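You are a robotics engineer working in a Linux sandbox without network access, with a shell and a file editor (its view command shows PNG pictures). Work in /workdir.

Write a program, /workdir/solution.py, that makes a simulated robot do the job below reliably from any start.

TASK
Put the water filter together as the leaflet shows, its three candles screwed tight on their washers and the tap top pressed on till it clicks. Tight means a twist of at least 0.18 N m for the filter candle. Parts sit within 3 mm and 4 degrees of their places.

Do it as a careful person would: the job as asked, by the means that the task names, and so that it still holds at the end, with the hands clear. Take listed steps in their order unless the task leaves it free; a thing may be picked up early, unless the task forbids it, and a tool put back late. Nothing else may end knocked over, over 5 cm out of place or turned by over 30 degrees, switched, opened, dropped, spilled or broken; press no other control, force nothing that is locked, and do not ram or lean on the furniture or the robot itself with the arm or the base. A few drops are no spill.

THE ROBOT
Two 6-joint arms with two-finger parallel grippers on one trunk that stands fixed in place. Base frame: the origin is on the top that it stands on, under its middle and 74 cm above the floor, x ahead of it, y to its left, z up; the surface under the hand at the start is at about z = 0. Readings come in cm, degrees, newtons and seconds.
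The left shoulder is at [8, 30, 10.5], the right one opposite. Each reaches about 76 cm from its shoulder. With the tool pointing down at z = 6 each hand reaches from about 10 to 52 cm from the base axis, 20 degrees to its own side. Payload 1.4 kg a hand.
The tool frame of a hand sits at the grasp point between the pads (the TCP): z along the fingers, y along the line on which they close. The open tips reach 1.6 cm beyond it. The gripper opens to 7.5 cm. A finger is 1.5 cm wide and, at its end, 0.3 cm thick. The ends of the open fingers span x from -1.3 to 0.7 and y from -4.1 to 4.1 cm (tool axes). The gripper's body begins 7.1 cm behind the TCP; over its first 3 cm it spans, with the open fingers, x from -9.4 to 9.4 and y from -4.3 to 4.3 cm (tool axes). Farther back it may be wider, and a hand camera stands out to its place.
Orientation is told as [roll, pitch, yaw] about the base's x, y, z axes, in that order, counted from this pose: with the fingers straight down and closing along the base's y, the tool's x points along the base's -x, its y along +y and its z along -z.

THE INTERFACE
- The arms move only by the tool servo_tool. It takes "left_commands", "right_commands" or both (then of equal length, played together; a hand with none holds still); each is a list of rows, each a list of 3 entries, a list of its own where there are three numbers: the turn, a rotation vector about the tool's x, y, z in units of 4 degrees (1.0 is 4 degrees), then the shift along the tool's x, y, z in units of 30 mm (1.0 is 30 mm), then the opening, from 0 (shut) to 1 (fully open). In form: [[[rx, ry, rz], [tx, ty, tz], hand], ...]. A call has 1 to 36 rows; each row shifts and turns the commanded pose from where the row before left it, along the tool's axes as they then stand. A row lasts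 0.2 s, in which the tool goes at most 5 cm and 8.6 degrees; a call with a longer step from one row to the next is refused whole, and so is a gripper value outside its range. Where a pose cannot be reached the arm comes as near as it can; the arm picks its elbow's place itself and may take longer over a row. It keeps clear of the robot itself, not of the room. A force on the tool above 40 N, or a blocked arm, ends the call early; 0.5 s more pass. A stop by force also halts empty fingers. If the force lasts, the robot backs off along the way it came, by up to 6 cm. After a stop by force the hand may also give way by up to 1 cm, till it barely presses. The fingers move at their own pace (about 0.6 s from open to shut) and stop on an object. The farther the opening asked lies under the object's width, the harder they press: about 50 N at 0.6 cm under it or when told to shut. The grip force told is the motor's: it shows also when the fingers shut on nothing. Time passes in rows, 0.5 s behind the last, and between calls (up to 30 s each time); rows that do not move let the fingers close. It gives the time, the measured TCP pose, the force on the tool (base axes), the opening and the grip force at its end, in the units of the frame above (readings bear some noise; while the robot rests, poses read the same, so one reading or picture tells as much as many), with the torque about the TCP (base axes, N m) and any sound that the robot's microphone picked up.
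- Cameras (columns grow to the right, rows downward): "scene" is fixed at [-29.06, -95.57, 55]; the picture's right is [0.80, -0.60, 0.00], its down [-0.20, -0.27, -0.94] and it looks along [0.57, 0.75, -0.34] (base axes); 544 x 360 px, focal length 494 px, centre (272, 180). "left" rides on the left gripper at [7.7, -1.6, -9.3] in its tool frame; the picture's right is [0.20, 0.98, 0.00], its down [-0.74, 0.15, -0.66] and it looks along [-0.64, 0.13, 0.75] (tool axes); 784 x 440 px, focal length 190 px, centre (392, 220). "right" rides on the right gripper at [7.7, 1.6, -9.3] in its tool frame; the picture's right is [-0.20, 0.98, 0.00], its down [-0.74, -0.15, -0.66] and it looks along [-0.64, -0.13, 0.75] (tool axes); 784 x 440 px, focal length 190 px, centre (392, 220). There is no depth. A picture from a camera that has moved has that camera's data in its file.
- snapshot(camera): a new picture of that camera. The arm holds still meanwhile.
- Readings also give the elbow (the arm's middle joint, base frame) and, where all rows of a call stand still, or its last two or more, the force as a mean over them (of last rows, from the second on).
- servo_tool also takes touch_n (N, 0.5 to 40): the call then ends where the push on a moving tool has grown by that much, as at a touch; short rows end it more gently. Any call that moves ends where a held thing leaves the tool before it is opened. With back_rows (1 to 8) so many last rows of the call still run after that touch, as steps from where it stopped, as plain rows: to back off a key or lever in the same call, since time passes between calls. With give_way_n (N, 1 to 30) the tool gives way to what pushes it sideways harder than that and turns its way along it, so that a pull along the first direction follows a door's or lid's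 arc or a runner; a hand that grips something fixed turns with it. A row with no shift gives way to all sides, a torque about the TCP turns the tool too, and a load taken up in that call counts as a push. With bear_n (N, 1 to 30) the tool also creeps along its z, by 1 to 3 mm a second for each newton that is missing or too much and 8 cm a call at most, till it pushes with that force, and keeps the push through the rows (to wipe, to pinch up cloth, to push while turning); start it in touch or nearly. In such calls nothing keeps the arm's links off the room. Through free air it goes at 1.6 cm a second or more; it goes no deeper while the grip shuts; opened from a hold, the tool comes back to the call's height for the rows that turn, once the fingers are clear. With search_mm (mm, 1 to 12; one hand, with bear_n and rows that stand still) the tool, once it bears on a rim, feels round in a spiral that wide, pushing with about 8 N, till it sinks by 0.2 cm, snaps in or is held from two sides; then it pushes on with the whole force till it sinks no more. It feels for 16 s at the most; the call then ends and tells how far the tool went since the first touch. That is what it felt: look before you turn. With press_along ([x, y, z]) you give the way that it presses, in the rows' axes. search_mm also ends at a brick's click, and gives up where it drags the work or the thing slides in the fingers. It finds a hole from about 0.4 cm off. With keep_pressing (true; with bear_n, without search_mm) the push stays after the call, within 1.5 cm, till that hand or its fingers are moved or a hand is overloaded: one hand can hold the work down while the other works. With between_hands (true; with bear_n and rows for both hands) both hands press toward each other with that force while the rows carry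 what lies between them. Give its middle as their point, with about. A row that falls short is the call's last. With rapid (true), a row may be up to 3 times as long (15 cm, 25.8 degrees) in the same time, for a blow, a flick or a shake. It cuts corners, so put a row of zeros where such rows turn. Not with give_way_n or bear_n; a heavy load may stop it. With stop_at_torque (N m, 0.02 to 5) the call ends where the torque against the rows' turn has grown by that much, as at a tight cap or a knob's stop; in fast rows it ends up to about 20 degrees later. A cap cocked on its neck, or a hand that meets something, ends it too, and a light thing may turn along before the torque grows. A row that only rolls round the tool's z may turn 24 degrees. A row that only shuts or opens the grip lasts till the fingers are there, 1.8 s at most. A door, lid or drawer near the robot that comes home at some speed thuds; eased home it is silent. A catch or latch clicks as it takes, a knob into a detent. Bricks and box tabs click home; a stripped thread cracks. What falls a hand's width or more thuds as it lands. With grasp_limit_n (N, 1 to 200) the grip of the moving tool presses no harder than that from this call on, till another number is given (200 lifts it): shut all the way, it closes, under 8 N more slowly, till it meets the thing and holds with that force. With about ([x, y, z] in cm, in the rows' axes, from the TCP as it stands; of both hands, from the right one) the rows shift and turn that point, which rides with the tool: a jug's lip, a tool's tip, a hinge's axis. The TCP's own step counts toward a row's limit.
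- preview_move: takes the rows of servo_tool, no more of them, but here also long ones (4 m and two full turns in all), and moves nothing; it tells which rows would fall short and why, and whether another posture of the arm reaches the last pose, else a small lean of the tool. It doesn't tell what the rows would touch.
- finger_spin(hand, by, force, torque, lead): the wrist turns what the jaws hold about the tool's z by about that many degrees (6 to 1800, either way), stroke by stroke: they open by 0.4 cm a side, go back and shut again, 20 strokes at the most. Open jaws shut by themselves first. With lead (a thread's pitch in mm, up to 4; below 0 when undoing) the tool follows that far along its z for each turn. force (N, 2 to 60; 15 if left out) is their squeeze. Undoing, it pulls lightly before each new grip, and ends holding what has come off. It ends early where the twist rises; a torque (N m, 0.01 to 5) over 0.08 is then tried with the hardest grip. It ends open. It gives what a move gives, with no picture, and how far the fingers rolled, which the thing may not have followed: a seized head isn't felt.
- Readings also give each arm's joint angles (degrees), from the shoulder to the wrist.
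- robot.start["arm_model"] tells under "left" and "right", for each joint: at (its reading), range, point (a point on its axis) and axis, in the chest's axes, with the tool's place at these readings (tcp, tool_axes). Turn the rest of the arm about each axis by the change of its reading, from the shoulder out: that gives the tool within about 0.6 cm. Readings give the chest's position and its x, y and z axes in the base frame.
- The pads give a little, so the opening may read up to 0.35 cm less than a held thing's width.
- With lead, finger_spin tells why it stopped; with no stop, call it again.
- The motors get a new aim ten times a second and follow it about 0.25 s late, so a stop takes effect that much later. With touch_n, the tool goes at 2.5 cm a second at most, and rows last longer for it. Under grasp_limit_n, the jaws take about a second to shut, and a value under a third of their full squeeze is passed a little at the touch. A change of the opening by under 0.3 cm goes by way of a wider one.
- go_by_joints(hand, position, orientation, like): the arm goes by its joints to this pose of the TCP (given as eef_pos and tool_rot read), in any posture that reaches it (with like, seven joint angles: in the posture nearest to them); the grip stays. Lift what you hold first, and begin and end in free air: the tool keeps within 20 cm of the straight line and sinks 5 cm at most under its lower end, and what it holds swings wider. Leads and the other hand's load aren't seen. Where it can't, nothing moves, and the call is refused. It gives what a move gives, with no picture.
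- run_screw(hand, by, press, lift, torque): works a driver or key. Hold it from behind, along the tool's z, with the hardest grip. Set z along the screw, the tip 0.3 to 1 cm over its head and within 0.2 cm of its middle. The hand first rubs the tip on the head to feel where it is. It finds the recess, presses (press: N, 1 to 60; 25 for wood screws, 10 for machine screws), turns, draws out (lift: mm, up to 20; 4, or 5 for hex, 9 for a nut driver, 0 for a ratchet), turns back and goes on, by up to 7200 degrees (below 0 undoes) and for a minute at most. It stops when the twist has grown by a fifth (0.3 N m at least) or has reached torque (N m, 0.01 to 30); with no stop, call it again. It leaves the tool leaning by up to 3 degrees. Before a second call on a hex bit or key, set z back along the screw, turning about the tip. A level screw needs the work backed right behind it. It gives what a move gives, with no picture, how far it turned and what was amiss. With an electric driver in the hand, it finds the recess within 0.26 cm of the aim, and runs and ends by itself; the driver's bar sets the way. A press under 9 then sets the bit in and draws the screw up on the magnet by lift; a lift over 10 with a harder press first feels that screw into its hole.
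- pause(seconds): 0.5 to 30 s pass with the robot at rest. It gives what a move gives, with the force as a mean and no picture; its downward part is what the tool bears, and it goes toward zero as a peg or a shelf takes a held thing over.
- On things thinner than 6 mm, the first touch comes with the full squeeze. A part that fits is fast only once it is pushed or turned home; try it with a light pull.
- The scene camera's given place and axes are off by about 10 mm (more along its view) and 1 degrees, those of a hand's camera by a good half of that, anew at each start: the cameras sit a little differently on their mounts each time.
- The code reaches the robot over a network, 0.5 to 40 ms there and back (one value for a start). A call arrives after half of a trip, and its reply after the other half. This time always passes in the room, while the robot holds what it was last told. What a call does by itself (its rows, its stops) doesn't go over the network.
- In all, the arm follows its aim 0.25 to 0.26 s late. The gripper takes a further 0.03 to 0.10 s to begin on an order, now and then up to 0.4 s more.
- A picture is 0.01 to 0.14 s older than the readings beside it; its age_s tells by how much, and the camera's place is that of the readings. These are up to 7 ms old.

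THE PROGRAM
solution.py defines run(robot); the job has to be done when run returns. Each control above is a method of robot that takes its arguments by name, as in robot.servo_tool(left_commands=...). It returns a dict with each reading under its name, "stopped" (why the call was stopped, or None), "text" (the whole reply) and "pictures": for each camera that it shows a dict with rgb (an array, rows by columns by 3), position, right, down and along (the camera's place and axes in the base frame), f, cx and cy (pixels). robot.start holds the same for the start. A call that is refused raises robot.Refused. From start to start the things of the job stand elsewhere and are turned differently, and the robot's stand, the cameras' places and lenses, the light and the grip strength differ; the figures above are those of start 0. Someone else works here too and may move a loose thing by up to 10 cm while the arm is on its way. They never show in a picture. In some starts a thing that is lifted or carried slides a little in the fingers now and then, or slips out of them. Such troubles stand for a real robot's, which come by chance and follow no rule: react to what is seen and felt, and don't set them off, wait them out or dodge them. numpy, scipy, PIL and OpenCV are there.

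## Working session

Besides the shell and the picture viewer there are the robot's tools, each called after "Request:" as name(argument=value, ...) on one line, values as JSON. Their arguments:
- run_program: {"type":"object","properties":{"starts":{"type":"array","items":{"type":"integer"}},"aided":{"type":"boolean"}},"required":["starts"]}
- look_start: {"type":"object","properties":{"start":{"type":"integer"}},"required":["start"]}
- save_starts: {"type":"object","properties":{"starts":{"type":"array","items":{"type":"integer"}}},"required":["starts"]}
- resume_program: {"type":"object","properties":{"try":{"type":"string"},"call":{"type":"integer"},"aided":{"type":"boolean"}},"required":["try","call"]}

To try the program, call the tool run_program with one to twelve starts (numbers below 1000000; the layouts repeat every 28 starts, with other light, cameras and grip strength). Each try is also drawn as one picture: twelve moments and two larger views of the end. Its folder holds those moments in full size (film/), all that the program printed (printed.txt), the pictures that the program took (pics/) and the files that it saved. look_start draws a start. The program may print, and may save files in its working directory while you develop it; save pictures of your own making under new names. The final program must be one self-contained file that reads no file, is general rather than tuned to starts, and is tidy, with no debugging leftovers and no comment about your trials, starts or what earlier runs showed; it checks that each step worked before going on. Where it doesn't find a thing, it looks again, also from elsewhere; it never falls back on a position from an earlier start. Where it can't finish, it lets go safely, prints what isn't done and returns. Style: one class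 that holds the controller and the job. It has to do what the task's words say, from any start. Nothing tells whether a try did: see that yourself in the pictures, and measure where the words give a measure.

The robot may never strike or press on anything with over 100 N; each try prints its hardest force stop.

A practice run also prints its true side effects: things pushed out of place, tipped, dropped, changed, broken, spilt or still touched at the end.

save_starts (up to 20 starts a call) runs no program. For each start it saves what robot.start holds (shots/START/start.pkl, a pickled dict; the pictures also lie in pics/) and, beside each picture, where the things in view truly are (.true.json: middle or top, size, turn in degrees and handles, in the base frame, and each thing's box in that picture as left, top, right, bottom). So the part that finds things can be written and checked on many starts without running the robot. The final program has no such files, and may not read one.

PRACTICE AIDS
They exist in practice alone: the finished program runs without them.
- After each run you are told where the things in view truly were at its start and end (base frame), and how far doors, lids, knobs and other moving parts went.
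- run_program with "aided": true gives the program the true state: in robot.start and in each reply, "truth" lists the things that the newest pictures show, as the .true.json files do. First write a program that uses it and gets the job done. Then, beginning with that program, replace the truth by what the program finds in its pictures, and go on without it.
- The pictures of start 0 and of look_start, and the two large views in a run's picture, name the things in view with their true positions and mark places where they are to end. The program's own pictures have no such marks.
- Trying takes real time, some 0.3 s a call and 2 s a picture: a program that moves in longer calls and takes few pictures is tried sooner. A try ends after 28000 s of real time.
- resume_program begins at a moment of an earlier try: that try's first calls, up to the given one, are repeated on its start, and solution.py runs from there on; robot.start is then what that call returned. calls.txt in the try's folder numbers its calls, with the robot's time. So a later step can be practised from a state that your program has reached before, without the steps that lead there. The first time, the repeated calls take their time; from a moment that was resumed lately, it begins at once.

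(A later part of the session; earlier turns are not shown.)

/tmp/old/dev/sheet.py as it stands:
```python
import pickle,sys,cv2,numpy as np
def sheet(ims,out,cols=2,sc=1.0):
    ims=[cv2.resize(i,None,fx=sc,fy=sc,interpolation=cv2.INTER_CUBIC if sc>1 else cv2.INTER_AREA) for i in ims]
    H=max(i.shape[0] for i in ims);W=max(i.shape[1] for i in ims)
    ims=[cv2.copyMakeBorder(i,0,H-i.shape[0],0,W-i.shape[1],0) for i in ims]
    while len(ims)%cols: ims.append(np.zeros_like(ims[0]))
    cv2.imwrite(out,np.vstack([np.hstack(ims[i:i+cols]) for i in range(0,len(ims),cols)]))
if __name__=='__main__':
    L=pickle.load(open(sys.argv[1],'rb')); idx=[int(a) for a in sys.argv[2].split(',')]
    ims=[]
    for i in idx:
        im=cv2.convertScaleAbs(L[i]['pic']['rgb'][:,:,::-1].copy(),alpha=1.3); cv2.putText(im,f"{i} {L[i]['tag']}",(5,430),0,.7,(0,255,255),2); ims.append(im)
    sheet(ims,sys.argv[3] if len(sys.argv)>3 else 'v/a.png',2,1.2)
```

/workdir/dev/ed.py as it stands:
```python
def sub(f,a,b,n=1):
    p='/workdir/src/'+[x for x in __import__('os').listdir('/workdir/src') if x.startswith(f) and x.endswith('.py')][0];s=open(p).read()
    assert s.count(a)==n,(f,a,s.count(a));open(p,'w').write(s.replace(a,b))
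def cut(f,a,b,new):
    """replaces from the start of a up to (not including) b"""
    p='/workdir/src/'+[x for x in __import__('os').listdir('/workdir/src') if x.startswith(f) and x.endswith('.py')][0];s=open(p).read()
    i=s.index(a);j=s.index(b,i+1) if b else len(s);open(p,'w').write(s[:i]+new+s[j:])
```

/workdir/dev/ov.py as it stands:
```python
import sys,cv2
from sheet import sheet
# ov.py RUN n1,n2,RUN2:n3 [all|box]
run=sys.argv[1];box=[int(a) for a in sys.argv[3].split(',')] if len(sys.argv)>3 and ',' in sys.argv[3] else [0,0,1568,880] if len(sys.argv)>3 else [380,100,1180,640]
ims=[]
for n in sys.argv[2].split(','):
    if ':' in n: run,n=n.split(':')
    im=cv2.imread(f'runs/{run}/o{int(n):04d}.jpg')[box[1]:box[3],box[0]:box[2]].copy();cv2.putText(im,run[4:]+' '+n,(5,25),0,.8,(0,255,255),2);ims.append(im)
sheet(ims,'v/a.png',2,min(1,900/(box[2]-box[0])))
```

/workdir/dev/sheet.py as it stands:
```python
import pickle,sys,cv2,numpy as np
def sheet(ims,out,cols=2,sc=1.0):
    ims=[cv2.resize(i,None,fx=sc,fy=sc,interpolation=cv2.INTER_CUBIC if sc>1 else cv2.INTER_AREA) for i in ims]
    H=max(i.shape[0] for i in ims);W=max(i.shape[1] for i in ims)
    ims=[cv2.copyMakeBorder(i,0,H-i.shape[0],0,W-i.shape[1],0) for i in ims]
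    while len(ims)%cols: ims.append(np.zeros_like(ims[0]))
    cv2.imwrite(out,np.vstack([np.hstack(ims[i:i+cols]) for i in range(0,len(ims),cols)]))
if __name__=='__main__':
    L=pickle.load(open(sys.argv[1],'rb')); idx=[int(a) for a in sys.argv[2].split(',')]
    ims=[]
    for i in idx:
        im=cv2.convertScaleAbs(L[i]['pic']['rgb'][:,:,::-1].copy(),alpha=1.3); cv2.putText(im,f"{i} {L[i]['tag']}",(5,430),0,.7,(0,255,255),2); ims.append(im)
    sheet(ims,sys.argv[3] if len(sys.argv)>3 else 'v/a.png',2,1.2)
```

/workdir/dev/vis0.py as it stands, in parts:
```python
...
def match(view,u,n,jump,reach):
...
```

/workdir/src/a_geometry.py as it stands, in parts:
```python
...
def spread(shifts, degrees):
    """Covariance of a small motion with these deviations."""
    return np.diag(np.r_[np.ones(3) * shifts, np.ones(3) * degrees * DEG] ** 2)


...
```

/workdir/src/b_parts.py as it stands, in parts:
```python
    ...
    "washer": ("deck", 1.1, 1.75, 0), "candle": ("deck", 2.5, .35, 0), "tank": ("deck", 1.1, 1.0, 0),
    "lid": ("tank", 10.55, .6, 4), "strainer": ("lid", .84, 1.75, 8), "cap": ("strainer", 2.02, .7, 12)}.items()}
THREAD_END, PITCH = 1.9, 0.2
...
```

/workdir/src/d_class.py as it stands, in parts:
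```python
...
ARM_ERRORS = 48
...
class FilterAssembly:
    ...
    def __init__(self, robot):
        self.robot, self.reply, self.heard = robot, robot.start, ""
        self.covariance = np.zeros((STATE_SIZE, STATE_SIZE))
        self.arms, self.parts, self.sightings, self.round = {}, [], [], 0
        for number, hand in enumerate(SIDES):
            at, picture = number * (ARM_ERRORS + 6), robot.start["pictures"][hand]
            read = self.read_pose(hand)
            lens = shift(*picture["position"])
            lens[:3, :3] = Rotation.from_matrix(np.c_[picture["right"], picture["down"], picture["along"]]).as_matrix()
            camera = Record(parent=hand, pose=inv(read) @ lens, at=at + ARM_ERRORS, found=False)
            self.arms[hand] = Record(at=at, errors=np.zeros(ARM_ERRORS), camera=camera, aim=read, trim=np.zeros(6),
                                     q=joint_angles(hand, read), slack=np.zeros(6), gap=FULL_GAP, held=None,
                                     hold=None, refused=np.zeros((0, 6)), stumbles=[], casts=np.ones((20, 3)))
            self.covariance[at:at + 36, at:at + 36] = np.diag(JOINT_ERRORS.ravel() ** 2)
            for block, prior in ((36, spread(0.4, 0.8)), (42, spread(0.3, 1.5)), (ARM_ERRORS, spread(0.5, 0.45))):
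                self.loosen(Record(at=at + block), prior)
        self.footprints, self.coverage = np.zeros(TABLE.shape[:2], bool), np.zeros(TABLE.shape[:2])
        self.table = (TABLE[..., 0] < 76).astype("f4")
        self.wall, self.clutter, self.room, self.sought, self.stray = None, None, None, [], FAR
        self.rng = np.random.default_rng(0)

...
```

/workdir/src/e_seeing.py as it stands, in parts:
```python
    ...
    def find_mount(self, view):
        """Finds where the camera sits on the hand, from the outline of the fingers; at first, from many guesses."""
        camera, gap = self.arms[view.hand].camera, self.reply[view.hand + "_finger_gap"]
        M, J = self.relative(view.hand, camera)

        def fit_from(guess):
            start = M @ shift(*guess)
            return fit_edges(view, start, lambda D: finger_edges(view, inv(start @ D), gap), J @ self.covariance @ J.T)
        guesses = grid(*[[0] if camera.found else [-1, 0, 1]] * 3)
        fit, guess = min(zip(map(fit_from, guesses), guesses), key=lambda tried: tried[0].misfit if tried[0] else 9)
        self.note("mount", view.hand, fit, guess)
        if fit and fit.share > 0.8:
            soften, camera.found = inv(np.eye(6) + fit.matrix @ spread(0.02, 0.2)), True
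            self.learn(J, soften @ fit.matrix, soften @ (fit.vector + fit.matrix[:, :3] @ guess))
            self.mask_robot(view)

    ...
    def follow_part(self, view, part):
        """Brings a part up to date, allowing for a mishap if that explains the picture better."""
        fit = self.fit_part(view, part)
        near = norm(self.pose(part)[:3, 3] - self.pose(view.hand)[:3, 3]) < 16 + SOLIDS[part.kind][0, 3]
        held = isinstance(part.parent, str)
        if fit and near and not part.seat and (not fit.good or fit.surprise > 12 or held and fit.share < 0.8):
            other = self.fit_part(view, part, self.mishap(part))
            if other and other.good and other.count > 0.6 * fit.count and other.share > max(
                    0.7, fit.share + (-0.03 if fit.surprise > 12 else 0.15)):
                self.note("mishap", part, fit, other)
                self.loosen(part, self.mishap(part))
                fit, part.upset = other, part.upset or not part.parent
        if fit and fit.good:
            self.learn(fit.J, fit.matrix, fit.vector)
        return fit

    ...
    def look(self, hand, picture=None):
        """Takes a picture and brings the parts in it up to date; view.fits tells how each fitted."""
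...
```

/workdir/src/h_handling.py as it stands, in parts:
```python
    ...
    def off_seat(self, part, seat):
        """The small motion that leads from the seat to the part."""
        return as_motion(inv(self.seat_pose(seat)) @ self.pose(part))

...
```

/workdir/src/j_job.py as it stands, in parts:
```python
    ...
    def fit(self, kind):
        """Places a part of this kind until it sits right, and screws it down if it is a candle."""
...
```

View /workdir/v/a.png

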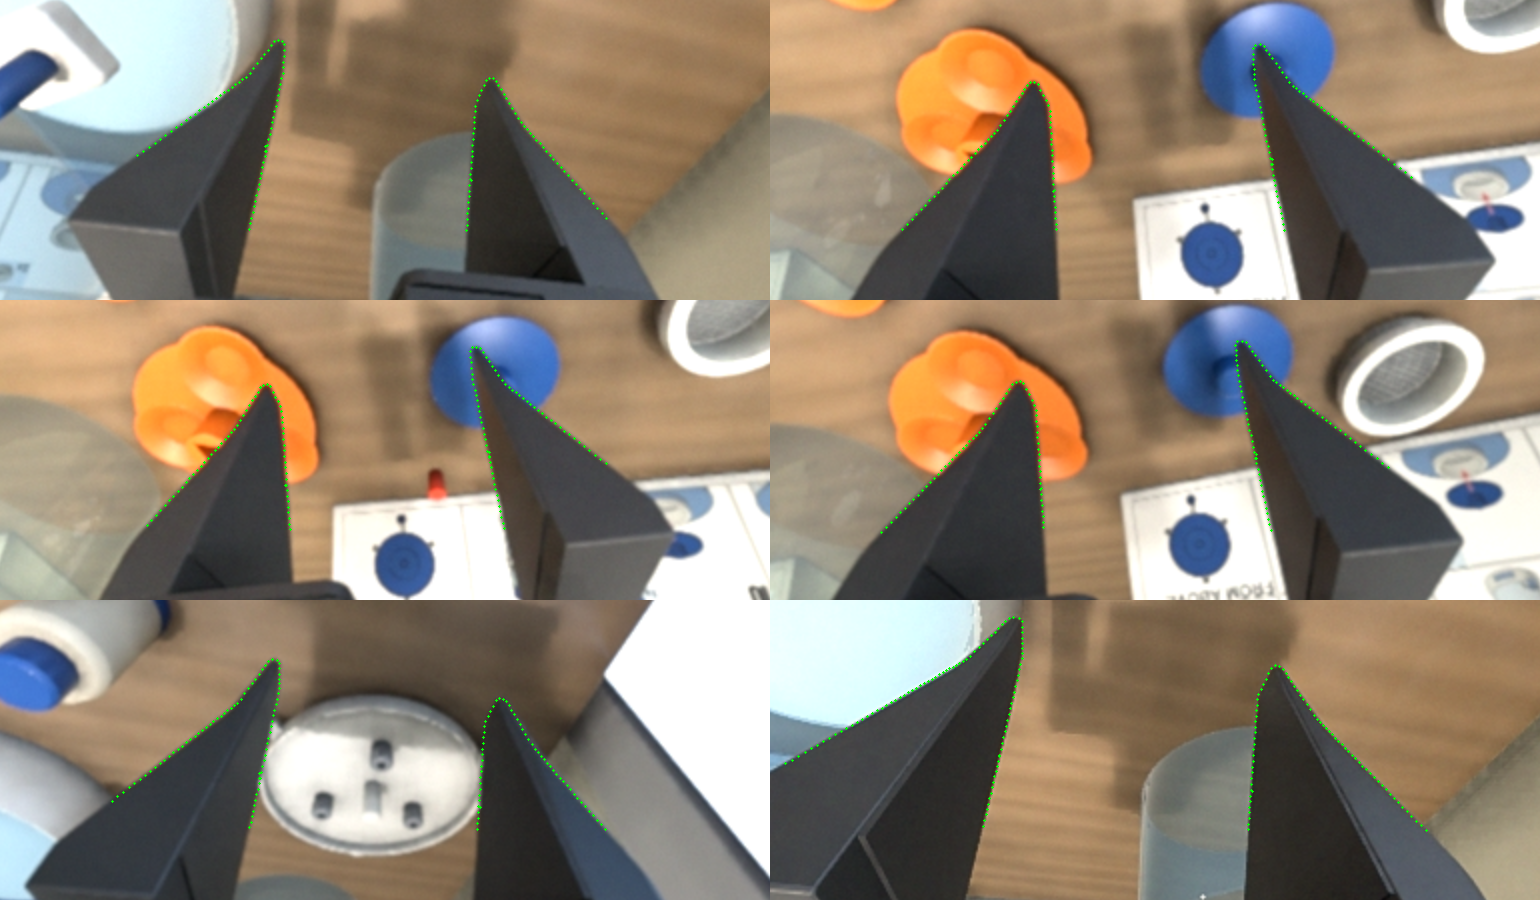

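```bash
cd /workdir/dev && cat > _e.py <<'E'
from ed import *
sub('e_','if fit and fit.share > 0.8:\n            soften, camera.found','if fit and fit.share > 0.72:\n            soften, camera.found')
sub('d_','(ARM_ERRORS, spread(0.5, 0.45))','(ARM_ERRORS, spread([0.4, 0.4, 0.7], 0.45))')
E
python3 _e.py; cd ..; w(){ awk -v a=$2 -v b=$3 '$1+0>=a && $1+0<=b' runs/$1/notes.txt | grep -vE "${4:-^checkpoint}" | cut -c1-${5:-190}; }; w 029_start76 520 575 "look|checkp"; echo; w 029_start77 560 630 "look|checkp"
```

```text
520 MISHAP strainer left n20 sh0.48 col0.97 sur2 BAD -> n30 sh0.80 col0.98 sur6 ok [-1.32  0.47 -0.05] [1.8 4.6 0.9]
524 hover strainer est [ 0.24 -0.07  2.2 ] [-0.3  0.5  0.2] sig [0.1  0.04 0.04] true [ 1.08 -0.38  2.06] 5 0 F [0.5, -0.2, 0.2]
525 hover strainer est [-0.01  0.07  2.14] [-0.2  0.5  0.2] sig [0.11 0.05 0.06] true [ 0.82 -0.25  1.96] 5 0 F [-0.5, -0.2, -0.5]
526 lower strainer est [0.23 0.   1.67] [-0.5 -1.6 -0.3] sig [0.11 0.07 0.08] true [ 1.04 -0.28  1.36] 7 0 F [0.1, 0.8, 2.3] 0.7 0
527 lower strainer est [0.38 0.08 1.63] [-0.3 -1.8 -0.5] sig [0.11 0.07 0.08] true [ 1.08 -0.06  1.36] 7 0 F [-0.6, -0.4, 1.7] 0.7 0.3
528 lower strainer est [0.34 0.07 1.61] [-0.3 -1.7 -0.5] sig [0.11 0.07 0.08] true [0.82 0.07 1.36] 7 0 F [-0.5, 0.1, -1.0] 0.7 0.5
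530 hover strainer est [0.01 0.32 2.51] [ 0.2 -0.3 -0.3] sig [0.1  0.04 0.04] true [0.7  0.13 2.26] 6 0 F [-1.2, -0.2, -1.2]
531 hover strainer est [0.14 0.22 2.58] [ 0.2 -0.4 -0.3] sig [0.1  0.05 0.05] true [0.73 0.03 2.36] 6 0 F [0.2, 1.7, -0.5]
532 hover strainer est [0.05 0.13 2.47] [-0.3 -0.1 -0.1] sig [0.11 0.06 0.06] true [0.73 0.03 2.26] 5 0 F [0.2, -0.3, 0.7]
534 lower strainer est [0.1  0.05 1.52] [-0.5 -1.2  0.2] sig [0.11 0.07 0.08] true [ 0.66 -0.09  1.26] 7 0 F [-0.3, 0.5, 2.0] 0.7 0
535 lower strainer est [0.31 0.03 1.57] [-0.4 -1.7  0.2] sig [0.11 0.08 0.09] true [ 0.89 -0.12  1.26] 7 0 F [-2.4, 1.4, -1.5] 0.7 0.3
536 lower strainer est [0.16 0.   1.55] [-0.3 -1.6  0.2] sig [0.11 0.08 0.09] true [ 0.76 -0.06  1.26] 7 0 F [-1.2, 0.9, 0.6] 0.7 0.5
538 hover strainer est [-0.04  0.22  2.33] [ 0.2 -0.3  0.4] sig [0.1  0.04 0.04] true [ 0.66 -0.09  2.06] 6 0 F [-0.4, 1.2, -1.7]
539 hover strainer est [0.   0.17 2.49] [ 0.1 -0.4  0.4] sig [0.1  0.05 0.05] true [ 0.66 -0.09  2.16] 6 0 F [1.2, 0.2, -0.8]
540 hover strainer est [-0.04  0.07  2.45] [-0.2 -0.2  0.2] sig [0.1  0.06 0.06] true [ 0.6  -0.22  2.16] 6 0 F [0.0, -0.3, -0.4]
541 lower strainer est [ 0.28 -0.1   1.61] [-0.6 -1.4  0.1] sig [0.1  0.07 0.08] true [ 0.82 -0.25  1.36] 7 0 F [0.4, -0.1, 2.5] 0.7 0
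542 lower strainer est [ 0.36 -0.13  1.59] [-0.6 -1.8  0.2] sig [0.11 0.07 0.08] true [ 0.95 -0.31  1.36] 7 0 F [0.7, 0.1, 1.5] 0.7 0.3
543 lower strainer est [ 0.41 -0.06  1.58] [-0.5 -1.9 -0.1] sig [0.11 0.07 0.08] true [ 1.01 -0.18  1.36] 8 0 F [-1.8, 0.8, -1.7] 0.7 0.5
545 hover strainer est [-0.02  0.21  2.23] [ 0.2 -0.2 -0. ] sig [0.09 0.04 0.04] true [ 0.66 -0.09  1.96] 5 0 F [-0.3, 0.3, -1.5]
546 hover strainer est [-0.01  0.09  2.41] [ 0.  -0.2  0.1] sig [0.1  0.05 0.05] true [ 0.7  -0.19  2.16] 5 0 F [-1.2, 1.2, -2.2]
547 lower strainer est [ 0.31 -0.04  1.66] [-0.5 -1.5  0. ] sig [0.1  0.07 0.08] true [ 0.95 -0.31  1.36] 7 0 F [1.6, -0.6, 4.0] 0.7 0
548 lower strainer est [ 0.44 -0.13  1.65] [-0.7 -1.7  0.2] sig [0.1  0.07 0.08] true [ 1.05 -0.28  1.36] 7 0 F [0.0, -0.4, 1.0] 0.7 0.3
549 lower strainer est [ 0.38 -0.08  1.62] [-0.4 -1.7  0.2] sig [0.1  0.07 0.08] true [ 1.05 -0.28  1.36] 7 0 F [-0.9, 1.7, -0.1] 0.7 0.5
549 SETBACK the strainer does not go in ['place', 'insert']
555 MISHAP strainer left n24 sh0.74 col0.66 sur1 ok -> n39 sh0.90 col0.65 sur3 ok [ 0.95 -0.32  0.05] [-1.  -4.9 -0.5]
555 hover strainer est [ 0.91 -0.49  2.25] [-1.1 -4.2 -0.4] sig [0.11 0.06 0.08] true [ 0.7  -0.5   2.06] 5 0 F [1.4, 0.0, 0.9]
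556 hover strainer est [-0.09 -0.14  2.63] [ 0.  -0.8 -0.2] sig [0.11 0.08 0.1 ] true [-0.19 -0.06  2.56] 1 0 F [1.4, 0.5, 0.7]
557 hover strainer est [ 0.04 -0.02  2.39] [-0.2 -0.1  0.1] sig [0.11 0.08 0.11] true [-0.03  0.09  2.46] 0 0 F [-0.6, -0.9, -1.0]
558 lower strainer est [ 0.08 -0.08  0.44] [0.1 0.5 0.1] sig [0.12 0.08 0.11] true [-0.03  0.09  0.56] 0 0 F [-1.3, 1.0, -2.3] 0.7 0
559 lower strainer est [ 0.22 -0.07  0.28] [-0.4 -0.9  0.2] sig [0.12 0.09 0.11] true [0.09 0.03 0.26] 1 0 F [0.7, -0.2, 2.2] -0.35 0
560 lower strainer est [ 0.21 -0.1   0.11] [-0.5 -0.8  0.1] sig [0.12 0.09 0.11] true [0.09 0.03 0.16] 1 0 F [0.2, -0.9, 2.7] -0.35 0.3
564 seated strainer est [ 0.07 -0.01  0.13] [ 0.  -0.1  0. ] sig [0.13 0.04 0.05] true [0.09 0.03 0.16] 0 0 F [-1.5, 1.0, -0.6]
564 STEP cap t 881.4 cpu 60
564 plan cap [ 48.2 -24.5   0. ] right 1.04  tilt 48 yaw 10 
573 shut 2.05 53.9 [-0.5, 0.7, 0.9] tip 1.33 [([47.8, -24.6, 1.5], 0)]
574 MISS 0.67 [-0.3, 0.1, 0.2]

561 lower strainer est [-0.07  0.02  0.66] [-0.1  0.1  0. ] sig [0.1  0.07 0.08] true [0.1  0.03 0.56] 1 0 F [0.2, -0.6, 1.4] 0.7 0
562 lower strainer est [0.05 0.   0.29] [-0.5 -1.1  0. ] sig [0.1  0.07 0.08] true [ 0.13 -0.06  0.16] 3 0 F [-1.4, 1.0, 2.6] -0.35 0
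563 lower strainer est [0.07 0.   0.29] [-0.8 -1.3 -0.1] sig [0.1  0.07 0.08] true [0.1  0.03 0.16] 3 0 F [0.5, 0.3, 1.0] -0.35 0.3
564 lower strainer est [0.05 0.08 0.28] [-0.6 -1.3 -0.2] sig [0.1  0.07 0.08] true [0.1  0.03 0.16] 3 0 F [-0.5, 0.9, 0.6] -0.35 0.5
566 hover strainer est [-0.07  0.11  2.32] [-0.4 -0.5  0. ] sig [0.09 0.04 0.05] true [0.06 0.13 2.16] 2 0 F [-0.5, 0.9, -0.5]
567 hover strainer est [0.08 0.04 2.42] [-0.4 -0.5  0. ] sig [0.09 0.05 0.06] true [ 0.22 -0.03  2.26] 2 0 F [-0.3, 0.8, -0.7]
568 lower strainer est [0.06 0.06 1.33] [-0.5 -1.1  0.1] sig [0.1  0.06 0.07] true [0.19 0.06 1.16] 3 0 F [0.0, 0.5, 1.6] 0.7 0
569 lower strainer est [-0.08  0.08  0.7 ] [-0.3  0.3 -0. ] sig [0.1  0.07 0.08] true [0.06 0.13 0.56] 1 0 F [-0.2, 0.2, -1.0] 0.7 0.3
570 lower strainer est [-0.01  0.07  0.24] [-0.5 -0.7 -0. ] sig [0.1  0.07 0.08] true [0.1  0.03 0.16] 2 0 F [0.0, 0.0, 1.6] -0.35 0
571 lower strainer est [0.01 0.03 0.25] [-0.5 -0.8 -0.1] sig [0.1  0.07 0.08] true [ 0.13 -0.06  0.16] 2 0 F [-1.0, 0.7, 1.2] -0.35 0.3
572 lower strainer est [-0.03  0.07  0.24] [-0.4 -0.8 -0.1] sig [0.1  0.07 0.08] true [0.1  0.03 0.16] 3 0 F [-0.1, 0.2, 1.4] -0.35 0.5
574 hover strainer est [0.   0.1  2.43] [-0.2 -0.2 -0. ] sig [0.09 0.04 0.05] true [0.19 0.06 2.26] 2 0 F [-1.0, 0.9, -1.7]
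575 lower strainer est [-0.07  0.06  0.93] [-0.1 -0.   0. ] sig [0.1  0.06 0.07] true [0.1  0.03 0.76] 2 0 F [0.3, 0.3, 0.1] 0.7 0
576 lower strainer est [-0.02  0.11  0.25] [-0.3 -0.6  0.1] sig [0.1  0.06 0.08] true [0.1  0.03 0.16] 3 0 F [-0.7, -0.8, 2.4] -0.35 0
577 lower strainer est [0.   0.03 0.24] [-0.6 -0.6 -0.1] sig [0.1  0.07 0.08] true [ 0.13 -0.06  0.16] 2 0 F [0.5, 0.3, 0.9] -0.35 0.3
578 lower strainer est [-0.01 -0.    0.27] [-0.5 -0.7 -0.1] sig [0.1  0.07 0.08] true [0.1  0.03 0.16] 3 0 F [-0.8, 0.7, 0.5] -0.35 0.5
580 hover strainer est [0.02 0.05 2.43] [-0.3 -0.1  0. ] sig [0.09 0.04 0.05] true [0.19 0.06 2.26] 2 0 F [-0.3, 1.6, -1.2]
581 lower strainer est [0.06 0.05 1.32] [-0.5 -0.8  0.1] sig [0.1  0.06 0.07] true [0.19 0.06 1.16] 3 0 F [0.2, -0.2, 2.9] 0.7 0
582 lower strainer est [-0.07  0.04  0.59] [-0.2  0.5 -0. ] sig [0.1  0.06 0.07] true [0.06 0.13 0.46] 2 0 F [-0.6, 0.6, -0.5] 0.7 0.3
583 lower strainer est [-0.02  0.03  0.23] [-0.4 -0.6  0. ] sig [0.1  0.07 0.08] true [0.1  0.03 0.06] 3 0 F [0.1, -0.2, 1.7] -0.35 0
584 lower strainer est [0.01 0.04 0.23] [-0.6 -0.6  0.1] sig [0.1  0.07 0.08] true [0.1  0.03 0.16] 3 0 F [-2.2, 1.5, -0.6] -0.35 0.3
585 lower strainer est [-0.04  0.02  0.24] [-0.5 -0.7 -0.2] sig [0.1  0.07 0.08] true [0.06 0.13 0.06] 3 0 F [-0.2, 0.0, 1.1] -0.35 0.5
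585 SETBACK the strainer does not go in ['place', 'insert']
591 hover strainer est [0.11 0.07 2.28] [0.2 0.2 0.1] sig [0.09 0.04 0.05] true [0.29 0.09 2.16] 2 0 F [0.8, -0.8, 1.6]
592 hover strainer est [0.04 0.1  2.3 ] [0.2 0.2 0.1] sig [0.09 0.04 0.05] true [0.16 0.16 2.16] 2 0 F [0.0, 0.4, 0.4]
593 lower strainer est [0.06 0.06 1.26] [-0.1 -0.9  0.1] sig [0.1  0.06 0.07] true [0.19 0.06 1.06] 3 0 F [-0.6, -0.8, 1.2] 0.7 0
594 lower strainer est [-0.06 -0.    0.72] [0.  0.2 0. ] sig [0.1  0.06 0.07] true [0.1  0.03 0.56] 2 0 F [-0.1, 0.3, -0.3] 0.7 0.3
595 lower strainer est [-0.03 -0.01  0.23] [-0.3 -0.7  0.1] sig [0.1  0.07 0.08] true [0.1  0.03 0.06] 3 0 F [-0.1, 1.3, 0.7] -0.35 0
596 lower strainer est [-0.05 -0.05  0.25] [-0.5 -0.8 -0.1] sig [0.1  0.07 0.08] true [0.1  0.03 0.06] 3 0 F [0.2, 0.1, 0.8] -0.35 0.3
597 lower strainer est [-0.05 -0.01  0.27] [-0.4 -0.8 -0.1] sig [0.1  0.07 0.08] true [0.1  0.03 0.06] 3 0 F [0.2, -0.3, 0.6] -0.35 0.5
599 hover strainer est [-0.01  0.    2.46] [-0.2 -0.2  0. ] sig [0.09 0.04 0.05] true [0.19 0.06 2.26] 3 0 F [-0.5, 0.1, -1.1]
600 lower strainer est [ 0.07 -0.01  1.27] [-0.3 -0.7  0. ] sig [0.1  0.06 0.07] true [0.19 0.06 1.16] 3 0 F [0.4, -0.4, 3.7] 0.7 0
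601 lower strainer est [-0.15  0.08  0.66] [-0.   0.5 -0. ] sig [0.1  0.06 0.07] true [0.06 0.13 0.56] 2 0 F [-0.4, 0.9, -1.9] 0.7 0.3
602 lower strainer est [-0.04  0.05  0.22] [-0.3 -0.6  0. ] sig [0.1  0.07 0.08] true [0.06 0.13 0.06] 3 0 F [-0.5, -0.1, 1.5] -0.35 0
603 lower strainer est [-0.02 -0.02  0.26] [-0.5 -0.7 -0.1] sig [0.1  0.07 0.08] true [0.1  0.03 0.06] 3 0 F [-0.5, 0.4, 0.9] -0.35 0.3
604 lower strainer est [-0.04  0.05  0.27] [-0.5 -0.8 -0.1] sig [0.1  0.07 0.08] true [0.06 0.13 0.06] 3 0 F [0.1, 0.5, 1.5] -0.35 0.5
606 SETBACK the strainer is not where it was ['place', 'insert', 'line_up', 'confirm']
612 hover strainer est [0.08 0.07 2.32] [0.3 0.5 0.3] sig [0.1  0.05 0.09] true [0.29 0.09 2.16] 1 0 F [0.4, -1.5, 2.4]
613 lower strainer est [ 0.05 -0.    1.51] [-0.3 -1.4 -0.2] sig [0.1  0.06 0.11] true [0.19 0.06 1.46] 1 0 F [-0.4, -0.2, 1.9] 0.7 0
614 lower strainer est [-0.1   0.01  0.66] [-0.1  0.2 -0.1] sig [0.11 0.07 0.11] true [0.06 0.13 0.46] 1 0 F [-1.4, 0.4, -1.7] 0.7 0.3
615 lower strainer est [-0.04 -0.03  0.23] [-0.4 -0.9 -0.1] sig [0.11 0.07 0.11] true [0.1  0.03 0.16] 1 0 F [-1.0, 0.2, 2.5] -0.35 0
616 lower strainer est [-0.04 -0.08  0.24] [-0.8 -1.1 -0.3] sig [0.11 0.07 0.11] true [0.1  0.03 0.16] 1 0 F [-1.0, 0.2, 2.1] -0.35 0.3
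617 lower strainer est [-0.03 -0.03  0.25] [-0.7 -1.2 -0.2] sig [0.11 0.07 0.11] true [0.1  0.03 0.16] 1 0 F [0.3, 2.1, 0.0] -0.35 0.5
619 hover strainer est [ 0.03 -0.03  2.37] [-0.4 -0.4 -0.1] sig [0.1  0.05 0.09] true [ 0.22 -0.03  2.36] 0 0 F [-0.6, 0.0, -0.7]
620 lower strainer est [-0.03  0.04  0.54] [-0.2  0.4  0. ] sig [0.1  0.06 0.11] true [ 0.13 -0.06  0.46] 1 0 F [0.9, 0.3, 2.1] 0.7 0
621 lower strainer est [-0.03 -0.02  0.18] [-0.6 -0.9 -0.1] sig [0.11 0.07 0.11] true [ 0.13 -0.06  0.16] 1 0 F [0.2, 1.1, 2.4] -0.35 0
625 seated strainer est [0.02 0.06 0.11] [0.  0.2 0. ] sig [0.11 0.04 0.05] true [0.1  0.03 0.16] 0 0 F [0.3, 0.7, -1.1]
625 STEP cap t 1015.0 cpu 80
625 plan cap [ 43.8 -20.3   0. ] left 1.48  tilt 48 yaw -40 
629 MISHAP cap None n71 sh0.97 col0.93 sur15 ok -> n71 sh0.97 col0.93 sur8 ok [-0.12  0.13  0.12] [-0.7 -0.7 -0.1]
```

```bash
cd /workdir && cat > dev/seatz.py <<'E'
import re,glob,sys,numpy as np
np.set_printoptions(suppress=True,precision=2,linewidth=200)
acc={}
for f in sorted(sum((glob.glob(f'runs/{b}_*/notes.txt') for b in sys.argv[1:]),[])):
    last=None
    for l in open(f):
        m=re.match(r'\d+ (seated|lower) (.*?) est \[(.*?)\] \[(.*?)\] sig .*? true (\[(.*?)\]|None)',l)
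        if m:
            e=np.array(m[3].split(),float);r=np.array(m[4].split(),float);t=np.array(m[6].split(),float) if m[6] else np.full(3,np.nan)
            if m[1]=='lower': last=e[2]
            elif last is not None: acc.setdefault(m[2],[]).append([last,np.hypot(*e[:2]),e[2],np.hypot(*r[:2]),np.hypot(*t[:2]),t[2]]);last=None
for k,a in acc.items():
    a=np.array(a);print(k.ljust(9),len(a),'[last lower z, est xy, est z, est tilt, true xy, true z] median',np.nanmedian(a,0),'max',np.nanmax(a,0),'min z',np.nanmin(a[:,[0,2,5]],0))
E
python3 dev/seatz.py 022 024 025 027 029; python3 dev/ov.py 029_start76 513,516,518,520,523,555 480,100,1080,550; grep -E "^51[0-9] |^52[0-3] " runs/029_start76/notes.txt | cut -c1-200
```

```text
seal      21 [last lower z, est xy, est z, est tilt, true xy, true z] median [-0.09  0.04 -0.07  0.32  0.11  0.  ] max [0.2  0.12 0.   1.21 0.17 0.  ] min z [-0.15 -0.14  0.  ]
tap top   20 [last lower z, est xy, est z, est tilt, true xy, true z] median [-0.09  0.07 -0.04  1.37  0.07  0.  ] max [0.   0.25 0.04 3.36 0.16 0.  ] min z [-0.44 -0.16  0.  ]
deck      19 [last lower z, est xy, est z, est tilt, true xy, true z] median [0.04 0.04 0.01 0.14 0.11 0.  ] max [0.18 0.11 0.06 0.32 0.21 0.  ] min z [-0.04 -0.05  0.  ]
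washer    51 [last lower z, est xy, est z, est tilt, true xy, true z] median [ 0.    0.11 -0.05  0.7   0.11  0.  ] max [ 0.11  0.19  0.1   2.12  0.22 -0.  ] min z [-0.06 -0.16 -0.  ]
candle    49 [last lower z, est xy, est z, est tilt, true xy, true z] median [0.   0.05 0.   0.5  0.11 0.  ] max [0.19 0.17 0.05 3.13 0.2  0.  ] min z [-0.09 -0.11  0.  ]
tank      15 [last lower z, est xy, est z, est tilt, true xy, true z] median [ 0.01  0.08 -0.01  0.2   0.1   0.  ] max [ 0.05  0.3   0.03  0.45  0.2  -0.  ] min z [-0.04 -0.06 -0.  ]
lid       15 [last lower z, est xy, est z, est tilt, true xy, true z] median [ 0.09  0.08  0.02  0.2   0.1  -0.05] max [ 0.19  0.13  0.08  0.42  0.14 -0.05] min z [ 0.02 -0.13 -0.05]
strainer  13 [last lower z, est xy, est z, est tilt, true xy, true z] median [0.12 0.06 0.12 0.22 0.1  0.16] max [0.19 0.08 0.13 0.45 0.14 0.16] min z [0.06 0.1  0.16]
cap       13 [last lower z, est xy, est z, est tilt, true xy, true z] median [0.07 0.09 0.11 0.58 0.1  0.08] max [0.17 0.22 0.15 0.8  0.14 0.08] min z [0.01 0.08 0.08]
510 look left cap n69 sh0.88 col0.96 sur10 ok; strainer n128 sh0.94 col0.99 sur1 ok
511 MISS 0.65 [-1.8, 1.1, 0.5]
512 MISHAP cap None n60 sh0.88 col0.93 sur17 ok -> n60 sh0.91 col0.93 sur2 ok [ 0.07  0.36 -0.06] [-0.3 -0.2 -0. ]
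512 look left cap n60 sh0.91 col0.93 sur2 ok; base n31 sh0.68 col0.00 sur2 BAD; strainer n64 sh0.56 col0.99 sur6 BAD
516 shut 0.88 53.8 [-1.3, -1.0, 0.2] tip 1.64 [([49.1, -12.3, 1.5], 1)]
517 MISS 2.38 [1.8, -2.4, -0.7]
518 look left cap n64 sh0.98 col0.93 sur3 ok; strainer n46 sh0.70 col1.00 sur1 ok
520 MISHAP strainer left n20 sh0.48 col0.97 sur2 BAD -> n30 sh0.80 col0.98 sur6 ok [-1.32  0.47 -0.05] [1.8 4.6 0.9]
520 look left deck n10 sh0.57 col1.00 sur0 BAD; strainer n30 sh0.80 col0.98 sur6 ok; lid n119 sh0.96 col0.99 sur5 ok; candle n10 sh0.00 col0.87 sur0 BAD
522 look left lid n119 sh0.95 col0.97 sur0 ok[ WARN:0@0.006] global loadsave.cpp:275 findDecoder imread_('runs/029_start76/o0513.jpg'): can't open/read file: check file path/integrity
Traceback (most recent call last):
  File "/workdir/dev/ov.py", line 8, in <module>
    im=cv2.imread(f'runs/{run}/o{int(n):04d}.jpg')[box[1]:box[3],box[0]:box[2]].copy();cv2.putText(im,run[4:]+' '+n,(5,25),0,.8,(0,255,255),2);ims.append(im)
       ~~~~~~~~~~~~~~~~~~~~~~~~~~~~~~~~~~~~~~~~~~~^^^^^^^^^^^^^^^^^^^^^^^^^^^^^
TypeError: 'NoneType' object is not subscriptable
```

```bash
cd /workdir && python3 dev/ov.py 029_start76 512,518,520,522,555,564 430,50,1130,550
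```

```text
(no output)
```

View /workdir/v/a.png

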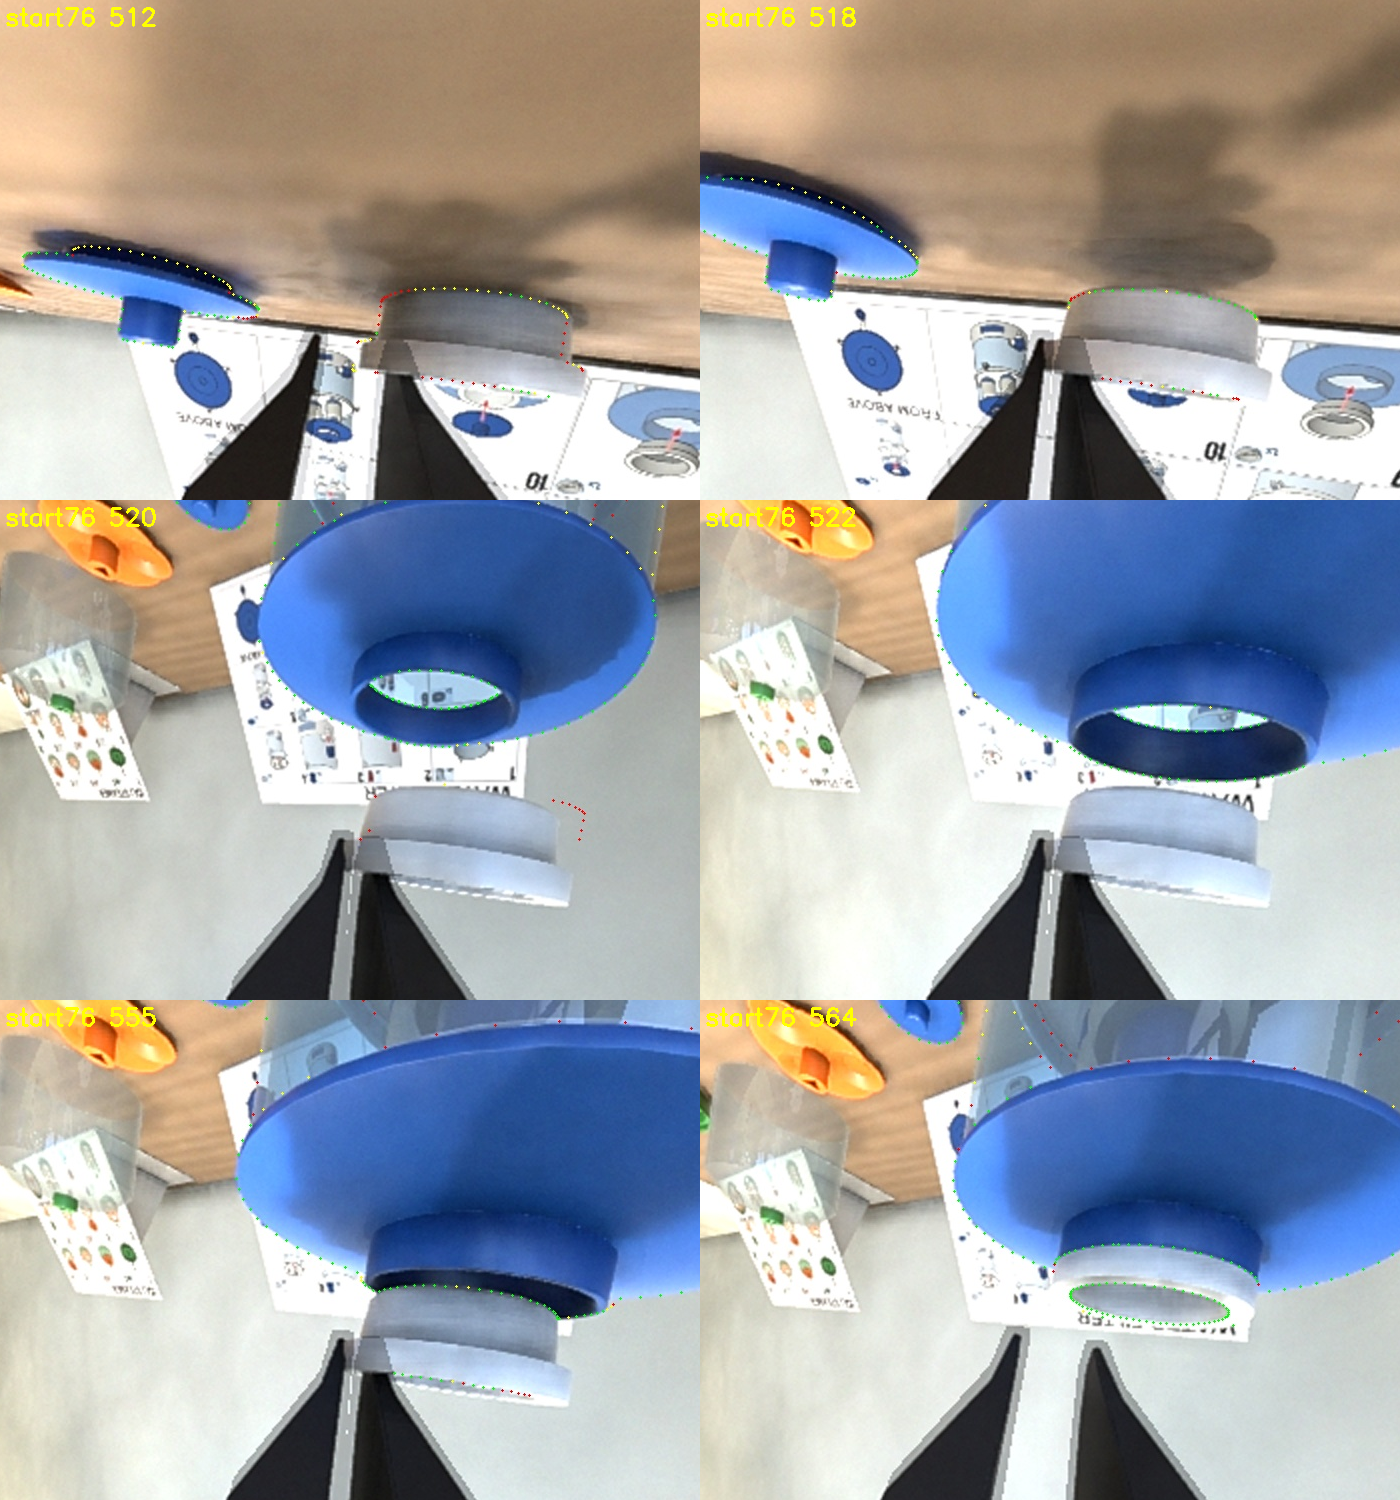

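```bash
cd /workdir && grep -E "MISHAP [a-z ]+ (left|right)" runs/02[2-9]*/notes.txt | sed 's/runs.//; s/.notes.txt//; s/MISHAP //; s/col[0-9.]* //g' | cut -c1-150 | awk '{print}' | tail -60; sed -n '/^55[0-7] /p' runs/029_start70/notes.txt | cut -c1-200
```

```text
022_start6:58 tap top left n31 sh0.89 sur0 ok -> n32 sh0.86 sur5 ok 25.6 [ 0.17 -0.44 -0.36] [ 6.1  1.2 -0.2]
022_start8:539 strainer left n50 sh0.04 sur1 BAD -> n53 sh0.72 sur13 ok 739.3 [-0.87  0.02 -1.26] [ 0.7 16.8  0.2]
022_start8:541 strainer left n41 sh0.21 sur1 BAD -> n69 sh0.76 sur9 ok 1666.0 [-0.7   0.2  -1.39] [1.1 6.3 0.5]
022_start9:503 lid left n71 sh0.78 sur2 ok -> n71 sh0.85 sur9 ok 51.6 [ 0.32 -0.31  0.08] [-0.7  0.1 -0.8]
022_start9:528 strainer left n38 sh0.52 sur8 BAD -> n43 sh0.78 sur11 ok 277.3 [-1.17  0.23 -0.81] [-1.  12.8  0.9]
024_start10:260 candle left n101 sh0.54 sur24 BAD -> n106 sh0.84 sur1 ok [-0.05 -0.23 -0.5 ] [-1.6  0.3  0. ]
024_start11:293 strainer left n38 sh0.60 sur3 BAD -> n37 sh0.76 sur2 ok [ 0.    0.13 -0.12] [ 2.9 -0.7  0. ]
024_start12:305 tank left n91 sh0.83 sur12 ok -> n91 sh0.85 sur9 ok [-0.24  0.1  -0.02] [-0.4 -0.2 -2.2]
024_start12:307 tank left n89 sh0.30 sur16 BAD -> n94 sh0.76 sur1 ok [ 0.65  0.33 -0.2 ] [ 1.7 -3.5  0. ]
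024_start13:76 deck left n163 sh0.22 sur8 m101:0.11 BAD -> n147 sh0.94 sur9 m86:0.95 ok [-0.03  0.04 -0.41] [ 0.1 -0.2  4.4]
024_start9:290 lid left n68 sh0.93 sur16 ok -> n67 sh0.98 sur10 ok [ 0.28 -0.17  0.05] [-0.4  0.3  0.1]
025_start23:92 tap top left n33 sh0.97 sur41 BAD -> n41 sh1.00 sur2 ok [-0.18  0.16 -0.51] [2.2 1.9 0. ]
027_start14:137 tap top left n24 sh0.56 sur1 BAD -> n23 sh0.71 sur4 ok [ 0.29 -0.24 -0.24] [ 4.4 -1.3 -1.4]
029_start73:514 lid left n113 sh0.90 sur23 ok -> n112 sh0.98 sur1 ok [ 0.05 -0.04  0.04] [-1.5 -0.3 -0. ]
029_start74:262 candle right n100 sh0.83 sur14 ok -> n101 sh0.83 sur7 ok [ 0.8  -0.49  0.03] [-3.8 -6.1  0.2]
029_start76:520 strainer left n20 sh0.48 sur2 BAD -> n30 sh0.80 sur6 ok [-1.32  0.47 -0.05] [1.8 4.6 0.9]
029_start76:555 strainer left n24 sh0.74 sur1 ok -> n39 sh0.90 sur3 ok [ 0.95 -0.32  0.05] [-1.  -4.9 -0.5]
029_start77:536 lid left n76 sh0.38 sur2 BAD -> n76 sh0.95 sur6 ok [ 0.31 -0.41 -0.32] [-3.7 -4.8 -0.2]
550 look right cap n62 sh0.81 col0.89 sur1 ok; lid n11 sh0.62 col0.00 sur1 BAD; candle n17 sh0.21 col0.71 sur0 BAD; candle n9 sh0.00 col0.53 sur0 BAD
552 look right cap n70 sh0.89 col0.87 sur0 ok
553 lower cap est [ 0.06 -0.04 -0.  ] [-0.1 -0.5  0.2] sig [0.3  0.28 0.08] true None 0 None F [-0.2, 0.5, 1.4] -0.3 0.0
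557 look right deck n15 sh0.40 col0.97 sur0 m5:0.29 BAD; base n98 sh0.54 col0.92 sur10 m19:0.48 BAD; cap n73 sh0.98 col0.97 sur1 ok
557 SETBACK the cap needs another grip ['place']
```

```bash
cd /workdir/dev && cat > _e.py <<'E'
from ed import *
sub('e_','''            if other and other.good and other.count > 0.6 * fit.count and other.share > max(
                    0.7, fit.share + (-0.03 if fit.surprise > 12 else 0.15)):
''','''            if other and other.good and other.count > 0.6 * fit.count and other.share > max(
                    min(0.7 + 0.025 * held * other.surprise, 0.92), fit.share + (-0.03 if fit.surprise > 12 else 0.15)):
''')
sub('b_','"strainer": ("lid", .84, 1.75, 8), "cap": ("strainer", 2.02, .7, 12)','"strainer": ("lid", .96, 1.65, 8), "cap": ("strainer", 2.12, .65, 12)')
sub('h_','''                    break
            else:
                return
        raise''','''                    break
            if self.off_seat(part, seat)[2] < max(0.2, entry / 4):
                return
            self.look(hand)
        raise''')
E
python3 _e.py; cd ..; w(){ awk -v a=$2 -v b=$3 '$1+0>=a && $1+0<=b' runs/$1/notes.txt | grep -vE "${4:-^checkpoint}" | cut -c1-${5:-190}; }; w 029_start70 535 585 "look|checkp|hover|lower"; echo;  w 029_start74 376 400 "checkp"; echo; w 029_start77 470 497 "checkp|look"; grep -h "plan " runs/029_*/notes.txt | grep -v seal | awk '{for(i=1;i<=NF;i++) if($i=="left"||$i=="right") if($(i+1)<0.8) print}' | cut -c1-100
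```

```text
537 seated strainer est [ 0.02 -0.05  0.13] [ 0.  -0.2 -0. ] sig [0.12 0.04 0.05] true [ 0.04 -0.09  0.16] 0 0 F [-1.7, 1.0, -1.3]
537 STEP cap t 826.2 cpu 55
537 plan cap [ 50.1 -22.5   0. ] right 1.04  tilt 48 yaw 10 
546 shut 2.02 59.4 [0.5, -0.9, 1.5] tip 1.41 [([51.2, -22.5, 1.5], 0)]
547 MISS 0.79 [0.4, -0.7, -0.3]
557 SETBACK the cap needs another grip ['place']
559 plan cap [26. -9.  0.] left 1.45  tilt 48 yaw -60 
568 shut 2.04 59.1 [-0.6, 0.3, 0.0] tip 1.41 [([27.3, -8.8, 1.5], 0)]
569 MISS 0.73 [-0.1, -0.6, -0.9]
584 seated cap est [-0.01  0.09  0.11] [-0.6  0.1 -0. ] sig [0.04 0.12 0.04] true [-0.    0.    0.08] 0 0 F [-1.2, 0.8, -2.0]

377 look right candle n100 sh0.55 col0.98 sur2 BAD
379 look right candle n64 sh0.75 col0.99 sur1 ok; washer n11 sh1.00 col1.00 sur1 ok; candle n111 sh0.87 col0.96 sur2 ok
380 MISS 0.84 [2.5, 2.8, -0.9]
381 look right deck n28 sh0.78 col0.97 sur1 ok; candle n35 sh0.87 col0.92 sur0 ok; candle n82 sh0.82 col0.98 sur1 ok; candle n118 sh0.83 col0.96 sur2 ok
381 hover candle est [ 0.01 -0.12 -0.  ] [-1.  -0.2 -0. ] sig [0.03 0.07 0.02] true [-0.11  0.08  0.  ] 0 0 F [2.5, 2.8, -0.9]
382 MISS 0.82 [2.0, 2.1, -0.5]
382 hover candle est [-0.03 -0.18  0.07] [-1.1 -0.2  0.1] sig [0.05 0.07 0.06] true [0.01 0.14 0.  ] 0 0 F [2.0, 2.1, -0.5]
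383 MISS 0.83 [2.5, 3.2, -2.9]
383 hover candle est [ 0.19 -0.15  0.08] [-1.  -0.2 -0.1] sig [0.07 0.08 0.07] true [0.01 0.14 0.  ] 0 0 F [2.5, 3.2, -2.9]
385 lower candle est [-0.14  0.57  1.14] [ 2.   0.5 -0.2] sig [0.08 0.08 0.1 ] true [-0.17  0.64  0.9 ] 3 0 F [0.2, 1.2, -0.5] -0.35 0
386 lower candle est [-0.07  0.51  1.49] [ 2.4  0.7 -0.1] sig [0.09 0.09 0.1 ] true [-0.1   0.57  1.3 ] 4 0 F [0.5, 0.3, 0.0] -0.35 0.3
387 lower candle est [-0.1   0.53  1.05] [ 1.8  0.5 -0. ] sig [0.09 0.09 0.11] true [-0.02  0.63  0.8 ] 3 0 F [0.3, 1.1, -0.8] -0.35 0.5
388 MISS 1.98 [0.1, -1.1, -1.9]
388 SETBACK the right hand was held up ['place', 'insert', 'line_up', 'settle', 'insist_on_arrival']
390 look right candle n65 sh0.67 col0.98 sur2 ok; washer n17 sh0.97 col0.98 sur1 ok; candle n99 sh0.79 col0.99 sur1 ok
392 look right deck n26 sh0.83 col0.94 sur1 ok; candle n40 sh0.84 col0.96 sur2 ok; candle n77 sh0.74 col0.99 sur1 ok; washer n18 sh0.97 col0.96 sur2 ok; candle n113 sh0.81 col0.98 sur2 ok
393 MISS 0.81 [-0.7, -0.5, -2.4]
394 look right deck n25 sh0.84 col0.98 sur1 ok; candle n35 sh0.74 col0.96 sur1 ok; candle n70 sh0.75 col0.99 sur1 ok; candle n115 sh0.80 col0.97 sur1 ok
394 hover candle est [ 0.05 -0.09  0.09] [-1.3  0.3 -0. ] sig [0.02 0.06 0.02] true [0.05 0.13 0.1 ] 0 0 F [-0.7, -0.5, -2.4]
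395 lower candle est [ 0.03  0.12 -0.05] [ 0.1 -0.1  0.1] sig [0.06 0.06 0.07] true [-0.04  0.08  0.  ] 0 0 F [0.6, 1.1, 0.5] -0.35 0
398 MISS 1.38 [-0.1, 0.8, 1.5]
399 look right candle n73 sh0.82 col0.99 sur0 ok; candle n90 sh0.95 col0.99 sur1 ok
399 seated candle est [ 0.01 -0.02 -0.04] [-1.8  0.2  0. ] sig [0.04 0.14 0.05] true [-0.04  0.08  0.  ] 0 0 F [-0.1, 0.8, 1.5]

472 swing -10 0.05 [2.0, -2.0, 3.1] (-159.0, 17.2, 0) (136.0, 0)
473 swing -40 0.09 [0.9, 0.4, -0.2] (171.0, 17.2, 0) (136.0, 0)
474 swing -70 0.06 [-1.5, 1.2, -0.1] (141.0, 17.2, 0) (136.0, 0)
475 servo_tool HEARD None STOPPED stopped in row 3 (left hand): the torque grew by the amount asked; the commanded pose is now the measured one
475 swing -84 -0.29 [0.5, 0.0, -0.4] (126.0, 17.2, 0) (138.0, 0)
476 swing -87 -0.04 [2.7, -0.4, 1.4] (124.0, 17.2, 0) (136.0, 0)
477 swing -90 0.28 [-0.1, -2.1, 0.3] (121.0, 17.2, 0) (136.0, 0)
478 swing -93 0.43 [-0.5, -1.4, -0.5] (119.0, 17.2, 0) (134.0, 0)
479 swing -96 0.35 [-3.3, 1.1, -0.5] (117.0, 17.2, 0) (133.0, 0)
481 MISS 2.75 [-0.5, 0.6, 1.0]
481 SETBACK the left hand was held up ['screw_down', 'draw_back', 'settle', 'insist_on_arrival']
489 servo_tool HEARD None STOPPED stopped in row 2 (left hand): the torque grew by the amount asked; the commanded pose is now the measured one
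489 swing 20 -0.13 [-0.4, 1.3, 0.1] (119.0, 17.2, 0) (135.0, 0)
490 swing 17 0.31 [-2.7, -1.3, 3.4] (117.0, 17.2, 0) (133.0, 0)
491 swing 14 0.27 [-3.4, 0.6, 2.3] (116.0, 17.2, 0) (132.0, 0)
492 swing 11 0.34 [-1.6, 0.7, 1.6] (114.0, 17.2, 0) (130.0, 0)
493 swing 8 0.49 [-2.7, 0.5, 1.8] (111.0, 17.2, 0) (128.0, 0)
496 stroke 12.162960747376587 [ 2.12 -3.63  1.91]
132 plan washer [14.6 25.2 -0. ] right 0.68  tilt 40 yaw -220 [35.  3.]
```

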